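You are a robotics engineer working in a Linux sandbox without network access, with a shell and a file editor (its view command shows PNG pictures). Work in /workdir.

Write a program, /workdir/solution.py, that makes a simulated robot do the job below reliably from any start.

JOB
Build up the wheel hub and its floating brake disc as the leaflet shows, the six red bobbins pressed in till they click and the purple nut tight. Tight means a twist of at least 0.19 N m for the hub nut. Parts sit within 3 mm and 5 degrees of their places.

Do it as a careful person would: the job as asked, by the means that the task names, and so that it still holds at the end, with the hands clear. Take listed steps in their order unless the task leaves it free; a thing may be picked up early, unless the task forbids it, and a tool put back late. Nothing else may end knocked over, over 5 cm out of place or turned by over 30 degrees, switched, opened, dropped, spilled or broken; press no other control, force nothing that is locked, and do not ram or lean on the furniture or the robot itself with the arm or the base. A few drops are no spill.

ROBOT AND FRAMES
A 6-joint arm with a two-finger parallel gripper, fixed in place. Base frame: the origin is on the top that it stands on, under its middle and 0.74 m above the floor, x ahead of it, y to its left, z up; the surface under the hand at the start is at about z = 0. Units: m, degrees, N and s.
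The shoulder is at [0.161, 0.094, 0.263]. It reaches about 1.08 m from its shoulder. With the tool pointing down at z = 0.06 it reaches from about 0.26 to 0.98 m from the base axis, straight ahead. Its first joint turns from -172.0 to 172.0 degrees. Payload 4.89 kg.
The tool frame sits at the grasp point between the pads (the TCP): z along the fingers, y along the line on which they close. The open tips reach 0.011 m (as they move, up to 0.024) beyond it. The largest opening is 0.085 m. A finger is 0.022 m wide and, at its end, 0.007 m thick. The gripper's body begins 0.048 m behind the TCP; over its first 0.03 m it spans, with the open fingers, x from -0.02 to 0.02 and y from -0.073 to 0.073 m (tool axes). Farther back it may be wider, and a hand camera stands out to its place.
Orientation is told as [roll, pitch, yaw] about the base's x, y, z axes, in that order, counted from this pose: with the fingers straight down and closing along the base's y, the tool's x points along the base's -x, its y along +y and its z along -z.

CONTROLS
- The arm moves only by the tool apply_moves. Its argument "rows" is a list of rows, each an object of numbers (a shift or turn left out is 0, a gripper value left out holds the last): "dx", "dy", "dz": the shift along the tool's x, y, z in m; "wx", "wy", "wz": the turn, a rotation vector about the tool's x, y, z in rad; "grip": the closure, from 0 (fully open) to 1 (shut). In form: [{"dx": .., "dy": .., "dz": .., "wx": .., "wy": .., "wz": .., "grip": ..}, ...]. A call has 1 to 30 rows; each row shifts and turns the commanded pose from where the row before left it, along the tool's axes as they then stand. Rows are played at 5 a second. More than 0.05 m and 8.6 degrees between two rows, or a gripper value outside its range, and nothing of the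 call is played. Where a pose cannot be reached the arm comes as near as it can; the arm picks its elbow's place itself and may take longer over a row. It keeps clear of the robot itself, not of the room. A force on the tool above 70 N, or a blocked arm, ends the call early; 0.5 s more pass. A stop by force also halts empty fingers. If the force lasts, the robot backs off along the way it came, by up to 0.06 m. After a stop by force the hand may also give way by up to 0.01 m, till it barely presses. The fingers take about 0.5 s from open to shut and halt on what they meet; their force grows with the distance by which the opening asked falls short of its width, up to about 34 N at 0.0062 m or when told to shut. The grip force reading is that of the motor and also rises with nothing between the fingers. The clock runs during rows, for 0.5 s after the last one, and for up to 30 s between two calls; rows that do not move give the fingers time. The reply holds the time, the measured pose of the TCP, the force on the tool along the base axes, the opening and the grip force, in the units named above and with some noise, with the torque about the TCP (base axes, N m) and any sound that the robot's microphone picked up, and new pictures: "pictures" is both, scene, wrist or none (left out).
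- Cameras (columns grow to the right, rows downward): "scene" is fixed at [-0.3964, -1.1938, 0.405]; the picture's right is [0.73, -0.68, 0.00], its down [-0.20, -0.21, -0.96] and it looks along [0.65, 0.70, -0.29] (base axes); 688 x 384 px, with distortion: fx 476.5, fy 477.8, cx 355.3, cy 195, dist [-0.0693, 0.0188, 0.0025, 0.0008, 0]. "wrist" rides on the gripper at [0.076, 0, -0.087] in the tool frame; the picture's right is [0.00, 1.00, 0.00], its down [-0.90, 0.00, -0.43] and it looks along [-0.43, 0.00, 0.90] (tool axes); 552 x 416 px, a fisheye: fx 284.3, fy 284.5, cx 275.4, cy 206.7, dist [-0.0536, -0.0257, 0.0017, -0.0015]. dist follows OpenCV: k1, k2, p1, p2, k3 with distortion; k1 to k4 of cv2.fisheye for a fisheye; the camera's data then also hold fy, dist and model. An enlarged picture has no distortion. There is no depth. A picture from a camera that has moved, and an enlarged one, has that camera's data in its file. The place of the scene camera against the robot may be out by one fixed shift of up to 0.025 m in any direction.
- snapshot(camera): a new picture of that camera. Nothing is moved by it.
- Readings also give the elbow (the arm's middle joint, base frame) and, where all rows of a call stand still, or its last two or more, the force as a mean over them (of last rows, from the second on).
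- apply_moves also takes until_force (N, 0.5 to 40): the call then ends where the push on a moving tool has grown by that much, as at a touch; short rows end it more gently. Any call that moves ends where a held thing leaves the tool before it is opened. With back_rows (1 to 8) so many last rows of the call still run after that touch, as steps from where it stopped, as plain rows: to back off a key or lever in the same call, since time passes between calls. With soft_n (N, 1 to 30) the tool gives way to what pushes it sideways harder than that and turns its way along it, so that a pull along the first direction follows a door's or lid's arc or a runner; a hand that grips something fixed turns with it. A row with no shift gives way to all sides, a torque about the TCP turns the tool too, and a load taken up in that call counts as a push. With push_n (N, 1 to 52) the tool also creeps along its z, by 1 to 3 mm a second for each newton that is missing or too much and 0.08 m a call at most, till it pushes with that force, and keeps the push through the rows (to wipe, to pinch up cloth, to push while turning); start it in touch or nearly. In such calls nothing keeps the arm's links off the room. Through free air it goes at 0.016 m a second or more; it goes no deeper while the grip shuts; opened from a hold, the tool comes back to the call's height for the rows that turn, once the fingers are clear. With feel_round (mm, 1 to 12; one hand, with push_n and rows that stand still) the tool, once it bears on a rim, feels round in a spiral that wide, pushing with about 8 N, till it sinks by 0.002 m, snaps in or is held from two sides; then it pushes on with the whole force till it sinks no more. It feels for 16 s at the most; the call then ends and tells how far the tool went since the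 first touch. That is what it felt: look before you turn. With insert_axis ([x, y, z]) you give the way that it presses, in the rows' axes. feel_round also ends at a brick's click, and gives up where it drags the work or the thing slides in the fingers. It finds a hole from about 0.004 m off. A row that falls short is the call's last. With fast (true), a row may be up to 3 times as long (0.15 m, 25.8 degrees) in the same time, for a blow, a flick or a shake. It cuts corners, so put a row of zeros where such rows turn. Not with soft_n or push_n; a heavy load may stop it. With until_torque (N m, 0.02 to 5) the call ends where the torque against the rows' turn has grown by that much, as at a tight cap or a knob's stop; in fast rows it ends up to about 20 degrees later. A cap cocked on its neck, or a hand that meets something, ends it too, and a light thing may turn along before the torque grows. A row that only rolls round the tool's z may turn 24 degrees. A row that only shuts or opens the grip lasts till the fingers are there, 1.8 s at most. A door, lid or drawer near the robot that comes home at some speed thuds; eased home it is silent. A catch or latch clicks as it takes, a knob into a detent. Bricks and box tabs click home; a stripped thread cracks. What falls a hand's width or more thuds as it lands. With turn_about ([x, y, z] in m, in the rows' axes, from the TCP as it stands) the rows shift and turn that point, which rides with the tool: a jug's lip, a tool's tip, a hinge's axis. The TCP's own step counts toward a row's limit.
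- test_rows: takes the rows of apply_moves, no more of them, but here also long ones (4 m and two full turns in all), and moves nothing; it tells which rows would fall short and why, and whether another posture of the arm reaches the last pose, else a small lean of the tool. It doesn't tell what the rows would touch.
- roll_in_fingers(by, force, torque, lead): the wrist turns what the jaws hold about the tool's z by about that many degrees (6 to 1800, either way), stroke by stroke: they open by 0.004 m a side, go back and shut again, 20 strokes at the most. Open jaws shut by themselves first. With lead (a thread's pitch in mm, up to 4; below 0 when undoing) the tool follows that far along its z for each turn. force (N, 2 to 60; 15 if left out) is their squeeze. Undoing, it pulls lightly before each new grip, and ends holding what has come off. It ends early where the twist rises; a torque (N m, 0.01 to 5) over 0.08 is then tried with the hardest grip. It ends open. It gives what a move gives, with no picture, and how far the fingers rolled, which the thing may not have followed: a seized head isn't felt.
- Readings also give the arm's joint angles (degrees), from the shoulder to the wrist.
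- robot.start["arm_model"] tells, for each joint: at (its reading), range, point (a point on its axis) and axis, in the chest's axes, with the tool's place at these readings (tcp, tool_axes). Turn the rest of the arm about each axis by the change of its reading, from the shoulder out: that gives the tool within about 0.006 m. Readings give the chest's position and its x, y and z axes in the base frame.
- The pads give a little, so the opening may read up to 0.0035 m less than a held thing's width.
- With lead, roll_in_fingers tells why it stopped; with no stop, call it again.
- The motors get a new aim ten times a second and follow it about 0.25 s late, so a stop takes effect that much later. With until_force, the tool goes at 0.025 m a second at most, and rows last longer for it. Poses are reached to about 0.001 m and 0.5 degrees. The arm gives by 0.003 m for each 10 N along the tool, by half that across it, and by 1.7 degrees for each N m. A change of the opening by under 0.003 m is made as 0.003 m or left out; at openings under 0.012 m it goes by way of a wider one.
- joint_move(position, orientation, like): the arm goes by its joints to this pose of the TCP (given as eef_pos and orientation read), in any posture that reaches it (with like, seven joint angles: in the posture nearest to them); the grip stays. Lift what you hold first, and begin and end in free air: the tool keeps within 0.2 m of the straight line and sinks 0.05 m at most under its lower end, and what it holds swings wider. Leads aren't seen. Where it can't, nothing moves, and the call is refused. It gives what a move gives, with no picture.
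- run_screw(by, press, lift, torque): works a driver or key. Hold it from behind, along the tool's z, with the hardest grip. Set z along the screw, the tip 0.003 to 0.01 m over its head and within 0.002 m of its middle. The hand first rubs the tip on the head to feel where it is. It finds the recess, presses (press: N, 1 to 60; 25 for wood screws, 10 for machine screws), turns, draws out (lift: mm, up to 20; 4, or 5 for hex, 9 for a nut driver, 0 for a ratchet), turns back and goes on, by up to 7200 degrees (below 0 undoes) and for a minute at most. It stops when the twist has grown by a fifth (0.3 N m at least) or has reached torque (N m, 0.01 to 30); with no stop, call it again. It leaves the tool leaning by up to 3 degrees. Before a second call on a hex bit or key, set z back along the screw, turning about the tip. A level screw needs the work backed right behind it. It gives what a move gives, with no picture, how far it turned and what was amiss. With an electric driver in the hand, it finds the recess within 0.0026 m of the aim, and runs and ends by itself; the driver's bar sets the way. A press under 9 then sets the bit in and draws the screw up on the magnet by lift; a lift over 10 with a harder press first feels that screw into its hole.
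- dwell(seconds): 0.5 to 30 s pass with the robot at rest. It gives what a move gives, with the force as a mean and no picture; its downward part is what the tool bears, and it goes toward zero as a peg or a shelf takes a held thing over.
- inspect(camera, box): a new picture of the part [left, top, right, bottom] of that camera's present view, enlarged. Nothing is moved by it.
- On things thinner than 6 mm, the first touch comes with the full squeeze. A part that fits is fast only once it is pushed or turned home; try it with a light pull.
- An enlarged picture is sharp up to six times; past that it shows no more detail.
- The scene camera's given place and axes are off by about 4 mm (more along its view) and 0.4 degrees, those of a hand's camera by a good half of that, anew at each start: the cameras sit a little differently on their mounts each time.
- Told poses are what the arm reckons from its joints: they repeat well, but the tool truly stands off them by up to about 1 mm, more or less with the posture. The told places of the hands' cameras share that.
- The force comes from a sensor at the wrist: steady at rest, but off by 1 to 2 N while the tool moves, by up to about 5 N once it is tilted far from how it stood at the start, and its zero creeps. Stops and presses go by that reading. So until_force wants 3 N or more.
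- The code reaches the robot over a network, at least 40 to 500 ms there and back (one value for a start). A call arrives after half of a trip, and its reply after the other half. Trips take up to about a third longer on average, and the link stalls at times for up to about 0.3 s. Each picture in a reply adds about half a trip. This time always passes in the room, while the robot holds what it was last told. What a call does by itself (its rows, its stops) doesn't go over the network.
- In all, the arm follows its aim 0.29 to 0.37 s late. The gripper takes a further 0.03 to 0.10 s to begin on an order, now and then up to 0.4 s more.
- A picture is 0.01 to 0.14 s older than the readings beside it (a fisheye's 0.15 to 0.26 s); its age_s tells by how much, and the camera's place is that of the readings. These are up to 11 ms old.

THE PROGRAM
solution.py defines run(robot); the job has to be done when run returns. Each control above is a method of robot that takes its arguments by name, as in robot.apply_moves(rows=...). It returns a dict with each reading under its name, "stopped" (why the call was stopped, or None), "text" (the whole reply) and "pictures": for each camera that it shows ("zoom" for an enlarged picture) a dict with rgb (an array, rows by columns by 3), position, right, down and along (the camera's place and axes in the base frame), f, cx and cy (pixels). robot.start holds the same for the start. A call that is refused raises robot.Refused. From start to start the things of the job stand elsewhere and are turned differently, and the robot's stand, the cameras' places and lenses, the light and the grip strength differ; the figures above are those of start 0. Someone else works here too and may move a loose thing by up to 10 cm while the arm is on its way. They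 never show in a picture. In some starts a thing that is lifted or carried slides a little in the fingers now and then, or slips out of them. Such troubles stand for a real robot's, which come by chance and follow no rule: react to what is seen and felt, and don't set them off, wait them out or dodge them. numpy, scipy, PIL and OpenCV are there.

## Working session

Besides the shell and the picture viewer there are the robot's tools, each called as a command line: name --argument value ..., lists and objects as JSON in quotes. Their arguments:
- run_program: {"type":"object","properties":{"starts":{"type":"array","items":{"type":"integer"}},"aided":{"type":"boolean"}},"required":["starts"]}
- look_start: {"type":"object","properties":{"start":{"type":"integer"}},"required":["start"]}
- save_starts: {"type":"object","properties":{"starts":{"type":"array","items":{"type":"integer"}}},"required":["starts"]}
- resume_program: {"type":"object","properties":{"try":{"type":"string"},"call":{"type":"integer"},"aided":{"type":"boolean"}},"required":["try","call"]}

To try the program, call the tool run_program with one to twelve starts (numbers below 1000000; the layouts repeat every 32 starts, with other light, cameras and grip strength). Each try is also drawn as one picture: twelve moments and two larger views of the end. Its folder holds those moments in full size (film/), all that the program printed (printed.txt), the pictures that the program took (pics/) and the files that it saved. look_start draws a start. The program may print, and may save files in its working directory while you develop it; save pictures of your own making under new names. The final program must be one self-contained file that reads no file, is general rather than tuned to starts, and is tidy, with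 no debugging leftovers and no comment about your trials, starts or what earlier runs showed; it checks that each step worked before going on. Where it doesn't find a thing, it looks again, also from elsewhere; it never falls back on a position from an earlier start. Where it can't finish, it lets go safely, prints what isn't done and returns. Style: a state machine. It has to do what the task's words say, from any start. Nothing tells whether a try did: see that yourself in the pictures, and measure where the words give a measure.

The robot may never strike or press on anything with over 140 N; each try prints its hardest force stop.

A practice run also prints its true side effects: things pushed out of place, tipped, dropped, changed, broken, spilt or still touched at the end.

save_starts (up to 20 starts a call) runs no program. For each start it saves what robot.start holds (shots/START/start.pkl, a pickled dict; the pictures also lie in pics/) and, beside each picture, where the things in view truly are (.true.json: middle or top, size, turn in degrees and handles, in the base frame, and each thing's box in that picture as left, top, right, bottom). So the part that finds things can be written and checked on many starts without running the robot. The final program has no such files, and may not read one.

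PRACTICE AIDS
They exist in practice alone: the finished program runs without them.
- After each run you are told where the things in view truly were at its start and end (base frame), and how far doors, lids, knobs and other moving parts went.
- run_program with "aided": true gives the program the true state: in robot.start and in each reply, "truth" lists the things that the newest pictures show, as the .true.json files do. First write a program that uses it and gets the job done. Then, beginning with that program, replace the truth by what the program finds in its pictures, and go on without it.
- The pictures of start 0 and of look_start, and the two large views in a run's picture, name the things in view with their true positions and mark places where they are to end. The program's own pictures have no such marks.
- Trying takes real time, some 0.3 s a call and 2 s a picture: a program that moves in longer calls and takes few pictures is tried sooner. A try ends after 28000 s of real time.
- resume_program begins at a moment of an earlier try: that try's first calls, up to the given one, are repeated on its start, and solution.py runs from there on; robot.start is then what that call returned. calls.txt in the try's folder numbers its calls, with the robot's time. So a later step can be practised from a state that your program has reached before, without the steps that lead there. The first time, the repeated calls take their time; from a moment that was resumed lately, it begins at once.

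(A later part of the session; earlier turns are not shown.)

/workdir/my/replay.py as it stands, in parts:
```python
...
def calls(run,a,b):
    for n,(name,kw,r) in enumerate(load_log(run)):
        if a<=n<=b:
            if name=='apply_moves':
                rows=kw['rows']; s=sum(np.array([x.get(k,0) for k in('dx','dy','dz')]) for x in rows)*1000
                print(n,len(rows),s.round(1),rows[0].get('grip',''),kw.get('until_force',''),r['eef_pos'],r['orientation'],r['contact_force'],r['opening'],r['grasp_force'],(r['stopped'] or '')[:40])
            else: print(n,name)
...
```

View /workdir/runs/063_start385/film.png

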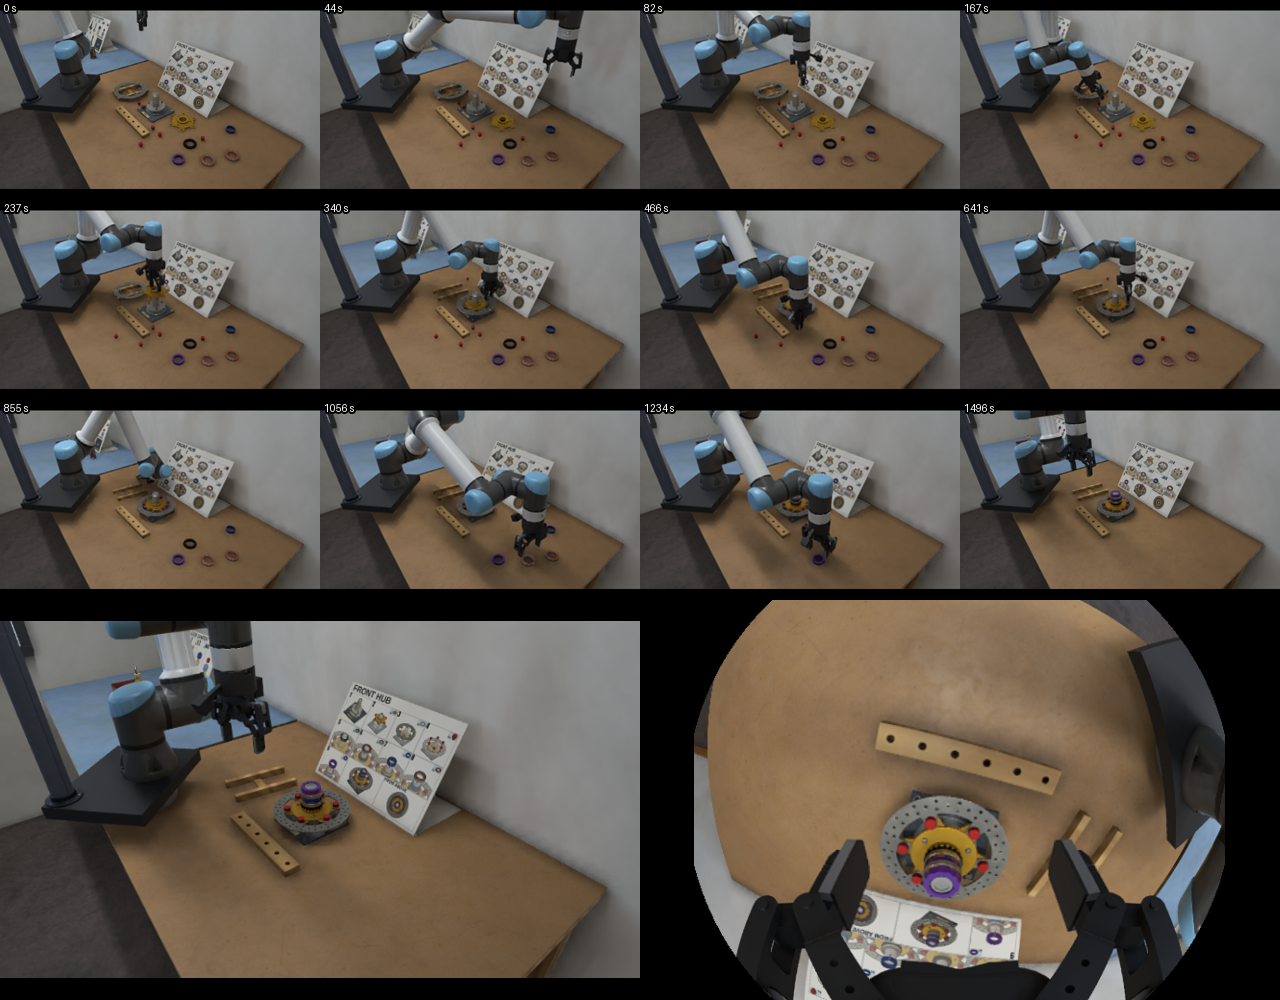

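```bash
cd /workdir; python3 my/health.py '063_*'; for s in 381 384 386; do echo == $s; grep -B9 -A8 "^Hitch" runs/063_start$s/dev.txt | cut -c1-170; done; grep -n "leaflet" runs/063_start381/dev.txt
```

```text
063_start376 low13 park2 press6/6@31 roll-T surv1 srch0 F: fit:
063_start377 low13 park5 press6/6@32 roll-T surv1 srch0 F: fit:
063_start378 low13 park5 press6/6@32 roll-T surv2 srch0 F: fit: rec.carr.00 rec.carr.09
063_start379 low13 park3 press6/6@32 roll-T surv1 srch0 F: #151appr.brak21 fit:
063_start380 low13 park4 press6/6@33 roll-T surv1 srch0 F: fit:
063_start381 low13 park5 press6/6@32 roll-T surv2 srch0 F: fit:
063_start382 low13 park3 press6/6@30 roll-T surv4 srch0 F: fit: ref.carr.05
063_start383 low13 park5 press6/6@32 roll-T surv1 srch0 F: fit:
063_start384 low13 park6 press6/6@33 roll-T surv3 srch0 F: fit:
063_start385 low13 park4 press6/6@27 roll-T surv3 srch0 F: fit:
063_start386 low14 park3 press6/6@30 roll-T surv2 srch1 F: fit: rec.spac.00 rec.spac.00
063_start387 low13 park3 press6/6@28 roll-T surv1 srch0 F: fit:
== 381
   left at (174.9,-428.8,36.2)y15.0t0.0 goal (175.2,-427.7,36.2)y15.0t0.0
#306 673s press bobbin
      #310 p=[0.1746, -0.4286, 0.0802] F=[-0.2, 0.3, 1.6] M=[-0.04, -0.04, 0.01] stopped in row 13: the force on the tool changed by as much as was ask
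      #313 p=[0.1743, -0.4284, 0.0787] F=[-0.8, 7.8, 26.2] M=[0.1, -0.09, 0.05]  heard: snap
#314 689s examine bobbin
   rec bobb (349.0,-759.7,-0.8)y-0.0t0.1 d=[-0.0,-0.0,0.1] a=0.3 s=0.93
#322 708s approach bobbin
   fit lean 0 yaw -105 open 31 cost 0
   ref bobb (349.2,-759.5,-0.8)y-0.0t0.0 d=[0.1,0.1,0.0] a=0.0 s=0.77
Hitch in pick: the fingers did not get hold of the bobbin
#330 725s recover bobbin
#331 730s survey bobbin
#351 770s take_stock bobbin
   bobb[311,-861,0] bobb[91,-789,0] toot[233,-818,0] bear[100,-901,0] bear[444,-761,0] spac[151,-630,0] nut[409,-932,0]
   leaflet (154.9,-1.5,0.0)y-1.6t0.0 bobbin board (-150.5,-0.9,0.0)y-0.0t0.0 disc rest (7.7,294.5,0.0)y71.3t0.0
#351 770s examine bobbin
   rec bobb (93.6,-787.5,-0.9)y0.0t0.0 d=[2.2,1.8,-0.7] a=0.0 s=0.88
#357 795s approach bobbin
== 384
   hub (230.6,-459.0,-0.2)y0.1t0.0 mount [-1.4  2.3  3.4] [0.07 0.02 0.09]
#41 94s take_stock 
   carr[259,-610,0] brak[249,-292,22] bobb[121,-639,0] bobb[147,-589,0] bobb[127,-507,0] bobb[331,-477,0] bobb[21,-409,0] bobb[29,-225,0] toot[-25,-580,0] bear[390,-804,0
   leaflet (161.6,0.1,0.0)y-0.2t0.0 bobbin board (-149.0,1.0,0.0)y0.0t0.0 disc rest (18.9,167.2,0.0)y-260.8t0.0
#41 94s examine bobbin
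   rec bobb (329.9,-476.8,-0.5)y-0.0t0.1 d=[-0.7,0.2,-0.3] a=0.1 s=0.87
#48 129s approach bobbin
   park lean 0 yaw -45 open 31 cost 0
   ref bobb (329.6,-476.8,-0.5)y-0.0t0.0 d=[-0.3,0.0,0.0] a=0.0 s=0.70
Hitch in pick: the fingers did not get hold of the bobbin
#56 145s recover bobbin
#57 150s survey bobbin
#76 181s take_stock bobbin
   carr[257,-611,0] brak[248,-293,22] bobb[121,-641,0] bobb[147,-591,0] bobb[129,-507,0] bobb[363,-415,0] bobb[23,-411,0] bobb[33,-229,0] toot[-27,-581,0] bear[388,-806,0
   leaflet (163.8,0.9,0.0)y0.3t0.0 bobbin board (-150.8,0.0,0.0)y-0.0t0.0 disc rest (17.1,166.5,0.0)y-260.5t0.0
#76 181s examine bobbin
   rec bobb (128.6,-506.2,-0.5)y0.0t0.1 d=[-0.1,0.8,-0.3] a=0.1 s=0.92
#82 210s approach bobbin
--
   left at (230.5,-459.0,36.2)y30.1t0.3 goal (230.6,-459.0,35.8)y30.1t0.0
#125 299s examine carrier
   rec carr (230.7,-459.2,35.7)y30.2t0.2 d=[0.2,-0.2,-0.6] a=0.2 s=0.90
#132 308s examine brake disc
   rec brak (248.6,-292.4,21.8)y-12.6t0.1 d=[1.0,0.2,-0.0] a=0.1 s=0.99
#138 318s approach brake disc
   fit lean 0 yaw -73 open 40 cost 0
   ref brak (248.4,-292.6,21.8)y-12.5t0.0 d=[-0.2,-0.2,0.0] a=0.0 s=0.83
#147 337s carry brake disc
Hitch in carry: the brake disc has turned in the fingers
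#150 343s recover brake disc
      #154 p=[0.3301, -0.267, 0.0314] F=[-0.3, -0.7, -2.7] M=[0.15, -0.32, 0.06] stopped in row 12: the force on the tool changed by as much as was ask
#157 368s survey brake disc
#176 400s take_stock brake disc
   brak[248,-291,22] bobb[173,-719,0] bobb[121,-639,0] bobb[145,-589,0] bobb[365,-415,0] bobb[21,-407,0] bobb[29,-223,0] toot[-24,-580,0] bear[390,-804,0] bear[26,-712,0]
   leaflet (162.0,0.2,0.0)y-0.2t0.0 bobbin board (-148.9,1.1,0.0)y0.0t0.0 disc rest (18.8,167.2,0.0)y-260.6t0.0
#176 400s examine brake disc
   rec brak (247.4,-291.9,22.0)y-12.9t0.1 d=[-0.6,-0.8,0.2] a=0.1 s=1.00
== 386
#54 130s carry bobbin
   ref bobb (409.6,-301.7,30.6)y0.0t0.7 d=[-0.5,-0.2,-0.1] a=0.7 s=0.82
#57 135s park bobbin
   left at (410.5,-300.7,0.1)y0.0t0.7 goal (410.2,-301.1,0.2)y0.0t0.0
#61 146s examine bobbin
   rec bobb (321.9,-344.6,-0.1)y0.0t0.1 d=[-0.2,-1.5,-0.3] a=0.1 s=0.88
#68 162s approach bobbin
   park lean 0 yaw -105 open 31 cost 0
   ref bobb (321.9,-344.6,-0.1)y0.0t0.0 d=[0.0,0.0,0.0] a=0.0 s=0.80
Hitch in pick: the fingers did not get hold of the bobbin
#76 178s recover bobbin
#77 183s survey bobbin
#98 224s take_stock bobbin
   carr[390,-734,0] brak[299,-143,22] bobb[100,-719,0] bobb[148,-703,0] bobb[114,-595,0] bobb[106,-391,0] bobb[410,-301,0] bobb[340,-255,0] toot[302,-579,0] bear[227,-857
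   leaflet (163.2,-0.5,0.0)y-0.2t0.0 bobbin board (-149.7,0.8,0.0)y0.0t0.0 disc rest (-31.3,317.3,0.0)y-263.5t0.0
#98 224s examine toothed ring
   rec toot (302.2,-579.8,0.7)y8.3t0.1 d=[0.2,-0.5,0.5] a=0.1 s=0.96
#104 250s approach toothed ring
7:   leaflet (152.9,0.9,0.0)y-1.5t0.0 bobbin board (-149.4,1.0,0.0)y0.0t0.0 disc rest (9.0,296.2,0.0)y71.2t0.0
124:   leaflet (154.9,-1.5,0.0)y-1.6t0.0 bobbin board (-150.5,-0.9,0.0)y-0.0t0.0 disc rest (7.7,294.5,0.0)y71.3t0.0
```

```bash
cd /workdir; grep -H "^   leaflet" runs/0[3-6]*_start*/dev.txt | awk -F'[(,]' '{ if ($2<159 || $2>165.5) print }' | cut -c1-110; ls -d runs/*start29 runs/*start349 runs/*start221 runs/*start61 2>/dev/null; grep -h "^   leaflet" runs/*start29/dev.txt runs/*start221/dev.txt; grep -o '"name": "leaflet"[^}]*' shots/29/pics/*.true.json; cd my; python3 -c "
from replay import *
calls('063_start381',0,42)"
```

```text
runs/031_start12/dev.txt:   leaflet (147.3,-30.4,0.0)y-0.4t0.0 bobbin board (-149.1,1.2,0.0)y0.1t0.0 disc rest
runs/031_start12/dev.txt:   leaflet (149.3,-30.3,0.0)y-0.5t0.0 bobbin board (-149.9,-1.0,0.0)y-0.0t0.0 disc re
runs/031_start12/dev.txt:   leaflet (147.4,-30.1,0.0)y-0.2t0.0 bobbin board (-149.1,1.1,0.0)y0.1t0.0 disc rest
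runs/031_start12/dev.txt:   leaflet (148.9,-30.3,0.0)y-0.5t0.0 bobbin board (-149.9,-1.1,0.0)y0.0t0.0 disc res
runs/031_start12/dev.txt:   leaflet (147.5,-30.1,0.0)y-0.3t0.0 bobbin board (-149.2,1.1,0.0)y0.1t0.0 disc rest
runs/031_start12/dev.txt:   leaflet (148.2,-30.6,0.0)y-0.2t0.0 bobbin board (-150.5,0.3,0.0)y-0.2t0.0 disc res
runs/034_start12/dev.txt:   leaflet (147.4,-30.2,0.0)y-0.2t0.0 bobbin board (-149.2,1.1,0.0)y0.1t0.0 disc rest
runs/035_start13/dev.txt:   leaflet (157.1,-10.5,0.0)y-1.0t0.0 bobbin board (-149.6,1.3,0.0)y-0.1t0.0 disc res
runs/035_start13/dev.txt:   leaflet (157.2,-10.4,0.0)y-1.0t0.0 bobbin board (-149.6,1.3,0.0)y-0.1t0.0 disc res
runs/035_start13/dev.txt:   leaflet (158.4,-11.3,0.0)y-1.0t0.0 bobbin board (-149.9,-0.3,0.0)y-0.1t0.0 disc re
runs/036_start23/dev.txt:   leaflet (155.3,8.2,0.0)y0.8t0.0 bobbin board (-149.2,0.8,0.0)y0.0t0.0 disc rest (-
runs/036_start29/dev.txt:   leaflet (152.3,0.5,0.0)y-1.6t0.0 bobbin board (-149.6,1.3,0.0)y-0.0t0.0 disc rest 
runs/037_start102/dev.txt:   leaflet (132.5,91.6,0.0)y2.7t0.0 bobbin board (-149.2,0.8,0.0)y0.1t0.0 disc rest 
runs/037_start105/dev.txt:   leaflet (157.0,-54.1,0.0)y0.0t0.0 bobbin board (-149.1,1.3,0.0)y0.1t0.0 disc rest
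runs/037_start105/dev.txt:   leaflet (157.5,-54.3,0.0)y0.1t0.0 bobbin board (-149.2,1.3,0.0)y0.1t0.0 disc rest
runs/037_start108/dev.txt:   leaflet (147.8,-30.4,0.0)y-0.4t0.0 bobbin board (-149.4,1.1,0.0)y0.0t0.0 disc res
runs/037_start108/dev.txt:   leaflet (143.8,-31.5,0.0)y-0.3t0.0 bobbin board (-150.0,-0.5,0.0)y-0.1t0.0 disc r
runs/037_start108/dev.txt:   leaflet (147.6,-30.3,0.0)y-0.3t0.0 bobbin board (-149.3,0.9,0.0)y0.0t0.0 disc res
runs/038_start115/dev.txt:   leaflet (127.9,95.7,0.0)y0.1t0.0 bobbin board (-148.9,1.2,0.0)y-0.0t0.0 disc rest
runs/038_start115/dev.txt:   leaflet (130.4,95.3,0.0)y0.1t0.0 bobbin board (-150.2,-0.7,0.0)y-0.1t0.0 disc res
runs/038_start115/dev.txt:   leaflet (128.1,95.9,0.0)y0.1t0.0 bobbin board (-149.0,1.4,0.0)y-0.0t0.0 disc rest
runs/040_start218/dev.txt:   leaflet (168.9,-2.4,0.0)y1.1t0.0 bobbin board (-150.1,-0.9,0.0)y0.0t0.0 disc rest
runs/041_start326/dev.txt:   leaflet (132.5,91.5,0.0)y2.8t0.0 bobbin board (-149.3,0.7,0.0)y0.1t0.0 disc rest 
runs/041_start326/dev.txt:   leaflet (133.6,90.6,0.0)y2.9t0.0 bobbin board (-150.4,0.1,0.0)y0.1t0.0 disc rest 
runs/041_start329/dev.txt:   leaflet (158.3,-56.2,0.0)y-0.4t0.0 bobbin board (-150.6,-0.8,0.0)y-0.2t0.0 disc r
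runs/045_start332/dev.txt:   leaflet (147.8,-30.5,0.0)y-0.3t0.0 bobbin board (-149.0,0.9,0.0)y0.0t0.0 disc res
runs/045_start332/dev.txt:   leaflet (149.1,-30.2,0.0)y0.0t0.0 bobbin board (-150.7,-0.1,0.0)y0.0t0.0 disc res
runs/045_start332/dev.txt:   leaflet (147.4,-30.9,0.0)y-0.7t0.0 bobbin board (-148.9,1.4,0.0)y0.0t0.0 disc res
runs/045_start332/dev.txt:   leaflet (148.9,-31.0,0.0)y0.1t0.0 bobbin board (-150.8,0.0,0.0)y0.0t0.0 disc rest
runs/045_start332/dev.txt:   leaflet (148.9,-30.9,0.0)y-0.7t0.0 bobbin board (-149.0,1.2,0.0)y0.1t0.0 disc res
runs/045_start339/dev.txt:   leaflet (128.2,96.0,0.0)y0.0t0.0 bobbin board (-148.7,0.8,0.0)y-0.0t0.0 disc rest
runs/045_start339/dev.txt:   leaflet (129.9,95.3,0.0)y-0.3t0.0 bobbin board (-150.0,-0.7,0.0)y0.0t0.0 disc res
runs/045_start339/dev.txt:   leaflet (127.8,95.3,0.0)y-0.2t0.0 bobbin board (-149.4,0.9,0.0)y0.0t0.0 disc rest
runs/045_start339/dev.txt:   leaflet (130.3,95.5,0.0)y-0.3t0.0 bobbin board (-150.1,-0.5,0.0)y0.1t0.0 disc res
runs/046_start320/dev.txt:   leaflet (170.8,-1.6,0.0)y0.2t0.0 bobbin board (-150.5,-0.6,0.0)y-0.1t0.0 disc res
runs/046_start320/dev.txt:   leaflet (168.9,-1.3,0.0)y0.5t0.0 bobbin board (-152.1,0.5,0.0)y1.0t0.0 disc rest 
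runs/046_start320/dev.txt:   leaflet (170.8,-1.8,0.0)y0.3t0.0 bobbin board (-153.5,-0.7,0.0)y1.0t0.0 disc rest
runs/046_start320/dev.txt:   leaflet (168.5,-1.5,0.0)y0.3t0.0 bobbin board (-152.1,0.5,0.0)y1.0t0.0 disc rest 
runs/046_start323/dev.txt:   leaflet (167.4,1.6,0.0)y-1.5t0.0 bobbin board (-153.5,0.6,0.0)y1.7t0.0 disc rest 
runs/046_start323/dev.txt:   leaflet (169.5,1.1,0.0)y-1.0t0.0 bobbin board (-154.4,0.6,0.0)y1.4t0.0 disc rest 
runs/046_start323/dev.txt:   leaflet (167.2,1.6,0.0)y-1.5t0.0 bobbin board (-153.7,0.5,0.0)y1.7t0.0 disc rest 
runs/046_start323/dev.txt:   leaflet (169.4,1.1,0.0)y-1.0t0.0 bobbin board (-154.4,0.6,0.0)y1.4t0.0 disc rest 
runs/046_start323/dev.txt:   leaflet (167.3,1.6,0.0)y-1.5t0.0 bobbin board (-153.3,0.6,0.0)y1.7t0.0 disc rest 
runs/046_start323/dev.txt:   leaflet (169.6,1.3,0.0)y-1.0t0.0 bobbin board (-154.3,0.6,0.0)y1.3t0.0 disc rest 
runs/046_start339/dev.txt:   leaflet (127.6,95.9,0.0)y0.1t0.0 bobbin board (-148.5,0.5,0.0)y0.1t0.0 disc rest 
runs/046_start339/dev.txt:   leaflet (130.1,96.1,0.0)y0.0t0.0 bobbin board (-150.2,0.6,0.0)y-0.0t0.0 disc rest
runs/046_start339/dev.txt:   leaflet (131.0,92.3,0.0)y0.1t0.0 bobbin board (-150.1,-0.6,0.0)y0.1t0.0 disc rest
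runs/046_start339/dev.txt:   leaflet (130.9,96.5,0.0)y0.4t0.0 bobbin board (-150.2,0.2,0.0)y0.0t0.0 disc rest 
runs/046_start339/dev.txt:   leaflet (140.5,95.5,0.0)y0.5t0.0 bobbin board (-150.1,-0.6,0.0)y0.1t0.0 disc rest
runs/046_start339/dev.txt:   leaflet (137.1,95.6,0.0)y0.3t0.0 bobbin board (-149.0,0.9,0.0)y0.0t0.0 disc rest 
runs/046_start339/dev.txt:   leaflet (139.5,96.6,0.0)y0.7t0.0 bobbin board (-150.3,0.4,0.0)y0.0t0.0 disc rest 
runs/046_start339/dev.txt:   leaflet (140.9,92.9,0.0)y0.5t0.0 bobbin board (-150.0,-0.9,0.0)y0.1t0.0 disc rest
runs/046_start339/dev.txt:   leaflet (137.3,95.6,0.0)y0.2t0.0 bobbin board (-149.2,0.8,0.0)y-0.0t0.0 disc rest
runs/046_start339/dev.txt:   leaflet (139.8,96.0,0.0)y0.7t0.0 bobbin board (-150.4,0.5,0.0)y-0.0t0.0 disc rest
runs/047_start333/dev.txt:   leaflet (157.5,-10.1,0.0)y-0.9t0.0 bobbin board (-149.5,1.6,0.0)y0.0t0.0 disc res
runs/047_start333/dev.txt:   leaflet (157.8,-10.7,0.0)y-1.1t0.0 bobbin board (-151.7,1.4,0.0)y-1.3t0.0 disc re
runs/047_start333/dev.txt:   leaflet (158.7,-11.1,0.0)y-0.9t0.0 bobbin board (-152.5,-0.4,0.0)y-1.3t0.0 disc r
runs/047_start333/dev.txt:   leaflet (157.7,-10.2,0.0)y-0.9t0.0 bobbin board (-152.2,1.7,0.0)y-1.3t0.0 disc re
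runs/047_start333/dev.txt:   leaflet (158.4,-11.3,0.0)y-1.0t0.0 bobbin board (-152.6,-0.6,0.0)y-1.4t0.0 disc r
runs/047_start333/dev.txt:   leaflet (157.4,-10.0,0.0)y-0.9t0.0 bobbin board (-152.1,1.6,0.0)y-1.3t0.0 disc re
runs/047_start333/dev.txt:   leaflet (158.4,-10.9,0.0)y-0.9t0.0 bobbin board (-152.5,-0.5,0.0)y-1.4t0.0 disc r
runs/047_start333/dev.txt:   leaflet (157.4,-10.2,0.0)y-0.9t0.0 bobbin board (-152.0,1.5,0.0)y-1.3t0.0 disc re
runs/047_start333/dev.txt:   leaflet (158.2,-11.1,0.0)y-0.9t0.0 bobbin board (-152.7,-0.3,0.0)y-1.3t0.0 disc r
runs/047_start339/dev.txt:   leaflet (128.0,96.1,0.0)y0.1t0.0 bobbin board (-148.8,0.9,0.0)y-0.0t0.0 disc rest
runs/047_start339/dev.txt:   leaflet (129.7,96.3,0.0)y0.1t0.0 bobbin board (-150.5,0.8,0.0)y-0.1t0.0 disc rest
runs/047_start339/dev.txt:   leaflet (129.0,96.1,0.0)y0.3t0.0 bobbin board (-148.0,0.5,0.0)y0.1t0.0 disc rest 
runs/047_start339/dev.txt:   leaflet (130.6,96.0,0.0)y-0.2t0.0 bobbin board (-149.7,-1.1,0.0)y0.0t0.0 disc res
runs/047_start339/dev.txt:   leaflet (128.3,95.7,0.0)y0.2t0.0 bobbin board (-148.0,0.4,0.0)y0.0t0.0 disc rest 
runs/047_start339/dev.txt:   leaflet (130.7,95.5,0.0)y-0.2t0.0 bobbin board (-149.6,-1.1,0.0)y0.0t0.0 disc res
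runs/047_start339/dev.txt:   leaflet (129.2,95.7,0.0)y0.3t0.0 bobbin board (-148.1,0.2,0.0)y0.0t0.0 disc rest 
runs/047_start339/dev.txt:   leaflet (130.7,95.9,0.0)y-0.3t0.0 bobbin board (-149.4,-1.2,0.0)y0.0t0.0 disc res
runs/047_start339/dev.txt:   leaflet (129.1,96.4,0.0)y0.1t0.0 bobbin board (-148.1,0.4,0.0)y-0.1t0.0 disc rest
runs/047_start339/dev.txt:   leaflet (129.6,95.9,0.0)y0.1t0.0 bobbin board (-149.8,-0.8,0.0)y-0.0t0.0 disc res
runs/047_start339/dev.txt:   leaflet (129.1,96.5,0.0)y0.1t0.0 bobbin board (-148.2,0.3,0.0)y-0.1t0.0 disc rest
runs/049_start339/dev.txt:   leaflet (129.0,96.6,0.0)y0.1t0.0 bobbin board (-148.3,0.4,0.0)y-0.0t0.0 disc rest
runs/051_start345/dev.txt:   leaflet (132.6,33.7,0.0)y0.7t0.0 bobbin board (-148.8,0.4,0.0)y0.0t0.0 disc rest 
runs/060_start358/dev.txt:   leaflet (132.5,91.7,0.0)y2.7t0.0 bobbin board (-149.2,0.9,0.0)y0.1t0.0 disc rest 
runs/060_start358/dev.txt:   leaflet (133.5,90.8,0.0)y2.8t0.0 bobbin board (-150.2,0.3,0.0)y-0.1t0.0 disc rest
runs/060_start361/dev.txt:   leaflet (157.6,-54.4,0.0)y-0.4t0.0 bobbin board (-149.1,1.3,0.0)y-0.0t0.0 disc re
runs/061_start364/dev.txt:   leaflet (147.3,-30.3,0.0)y-0.3t0.0 bobbin board (-149.3,1.3,0.0)y0.2t0.0 disc res
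runs/061_start365/dev.txt:   leaflet (157.4,-10.4,0.0)y-0.9t0.0 bobbin board (-149.6,1.3,0.0)y-0.1t0.0 disc re
runs/061_start371/dev.txt:   leaflet (128.9,96.4,0.0)y-0.1t0.0 bobbin board (-148.9,1.5,0.0)y-0.0t0.0 disc res
runs/061_start374/dev.txt:   leaflet (149.6,20.2,0.0)y1.3t0.0 bobbin board (-149.4,0.9,0.0)y0.1t0.0 disc rest 
runs/061_start374/dev.txt:   leaflet (152.6,18.6,0.0)y1.4t0.0 bobbin board (-149.3,-0.8,0.0)y-0.0t0.0 disc res
runs/061_start375/dev.txt:   leaflet (154.9,8.6,0.0)y1.1t0.0 bobbin board (-148.7,1.8,0.0)y0.1t0.0 disc rest (
runs/063_start377/dev.txt:   leaflet (136.1,35.1,0.0)y0.5t0.0 bobbin board (-148.8,0.7,0.0)y-0.0t0.0 disc rest
runs/063_start381/dev.txt:   leaflet (152.9,0.9,0.0)y-1.5t0.0 bobbin board (-149.4,1.0,0.0)y0.0t0.0 disc rest 
runs/063_start381/dev.txt:   leaflet (154.9,-1.5,0.0)y-1.6t0.0 bobbin board (-150.5,-0.9,0.0)y-0.0t0.0 disc re
runs/036_start29
runs/039_start221
runs/050_start349
   leaflet (152.3,0.5,0.0)y-1.6t0.0 bobbin board (-149.6,1.3,0.0)y-0.0t0.0 disc rest (8.8,296.2,0.0)y71.3t0.0
0 start
1 test_rows
2 16 [   9.8 -254.3  -27.1]   [0.3821, -0.2561, 0.3801] [0.0, 0.2, -33.7] [0.1, 0.6, 0.9] 0.0852 0.1 
3 test_rows
4 13 [  46.2 -242.7   20. ]   [0.1678, -0.3853, 0.3602] [0.2, -0.2, -66.3] [0.5, 0.1, 0.6] 0.0852 0.1 
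5 snapshot
6 test_rows
7 26 [ 47.4 -73.   76.1]   [0.0923, -0.2106, 0.2818] [0.3, 5.4, -165.1] [0.2, -0.1, 1.8] 0.0852 0.1 
8 snapshot
9 test_rows
10 14 [277.1  42.3  26.7]   [0.3723, -0.1787, 0.2823] [0.0, 5.5, -165.1] [-0.3, 0.2, 0.3] 0.0852 0.1 
11 snapshot
12 test_rows
13 14 [-131.2  265.2  -12.6]   [0.3135, -0.4694, 0.2821] [0.1, 5.5, -165.1] [0.4, 1.1, 0.7] 0.0852 0.1 
14 snapshot
15 test_rows
16 10 [-153.7  -27.    26. ]   [0.1577, -0.4835, 0.2574] [0.1, -8.5, -165.0] [-0.1, 1.1, 0.3] 0.0852 0.1 
17 snapshot
18 test_rows
19 15 [-123.8  295.2  -20.4]   [0.1148, -0.8002, 0.2825] [0.1, 5.6, -164.9] [-0.1, 0.9, 0.3] 0.0852 0.1 
20 snapshot
21 test_rows
22 15 [265.8 124.7  25.6]   [0.4127, -0.747, 0.2824] [-0.1, 5.4, -120.0] [0.1, 0.1, -0.1] 0.0852 0.1 
23 snapshot
24 test_rows
25 18 [ 246.2 -305.9   89.2]   [0.2673, -0.3882, 0.1687] [0.3, -18.6, -119.8] [-1.2, 0.7, 0.9] 0.0852 0.1 
26 inspect
27 test_rows
28 24 [-71.4 -34.4 -18.8]   [0.2368, -0.4688, 0.1911] [0.1, 19.4, -45.0] [1.0, 1.5, 0.0] 0.0852 0.0 
29 inspect
30 test_rows
31 30 [15.1 47.7 14.8]   [0.3039, -0.479, 0.169] [0.0, -18.5, 165.4] [0.0, 1.3, 0.2] 0.0852 0.1 
32 4 [ 0.2 -0.   0. ]   [0.3039, -0.4791, 0.169] [0.0, -18.4, 164.9] [-0.4, 1.1, 0.4] 0.0852 0.0 
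33 inspect
34 test_rows
35 30 [ -1.7 -36.2 -11.5]   [0.2564, -0.4579, 0.1857] [0.0, 9.7, -28.3] [0.4, -0.2, 0.9] 0.0852 0.2 
36 18 [17.2  6.6 -1.8]   [0.2398, -0.4506, 0.1912] [-0.1, 19.7, 29.9] [-0.8, 1.0, 0.9] 0.0852 0.2 
37 inspect
38 test_rows
39 16 [45.4 -9.8 12. ]   [0.2165, -0.4938, 0.188] [0.1, -0.4, 74.8] [0.0, 0.3, 0.4] 0.0852 0.1 
40 inspect
41 test_rows
42 13 [  13.9 -116.8  112.4]   [0.3271, -0.5343, 0.0748] [0.1, -16.7, 60.2] [0.7, 0.6, 1.3] 0.0852 0.0 grep: runs/*start221/dev.txt: No such file or directory
```

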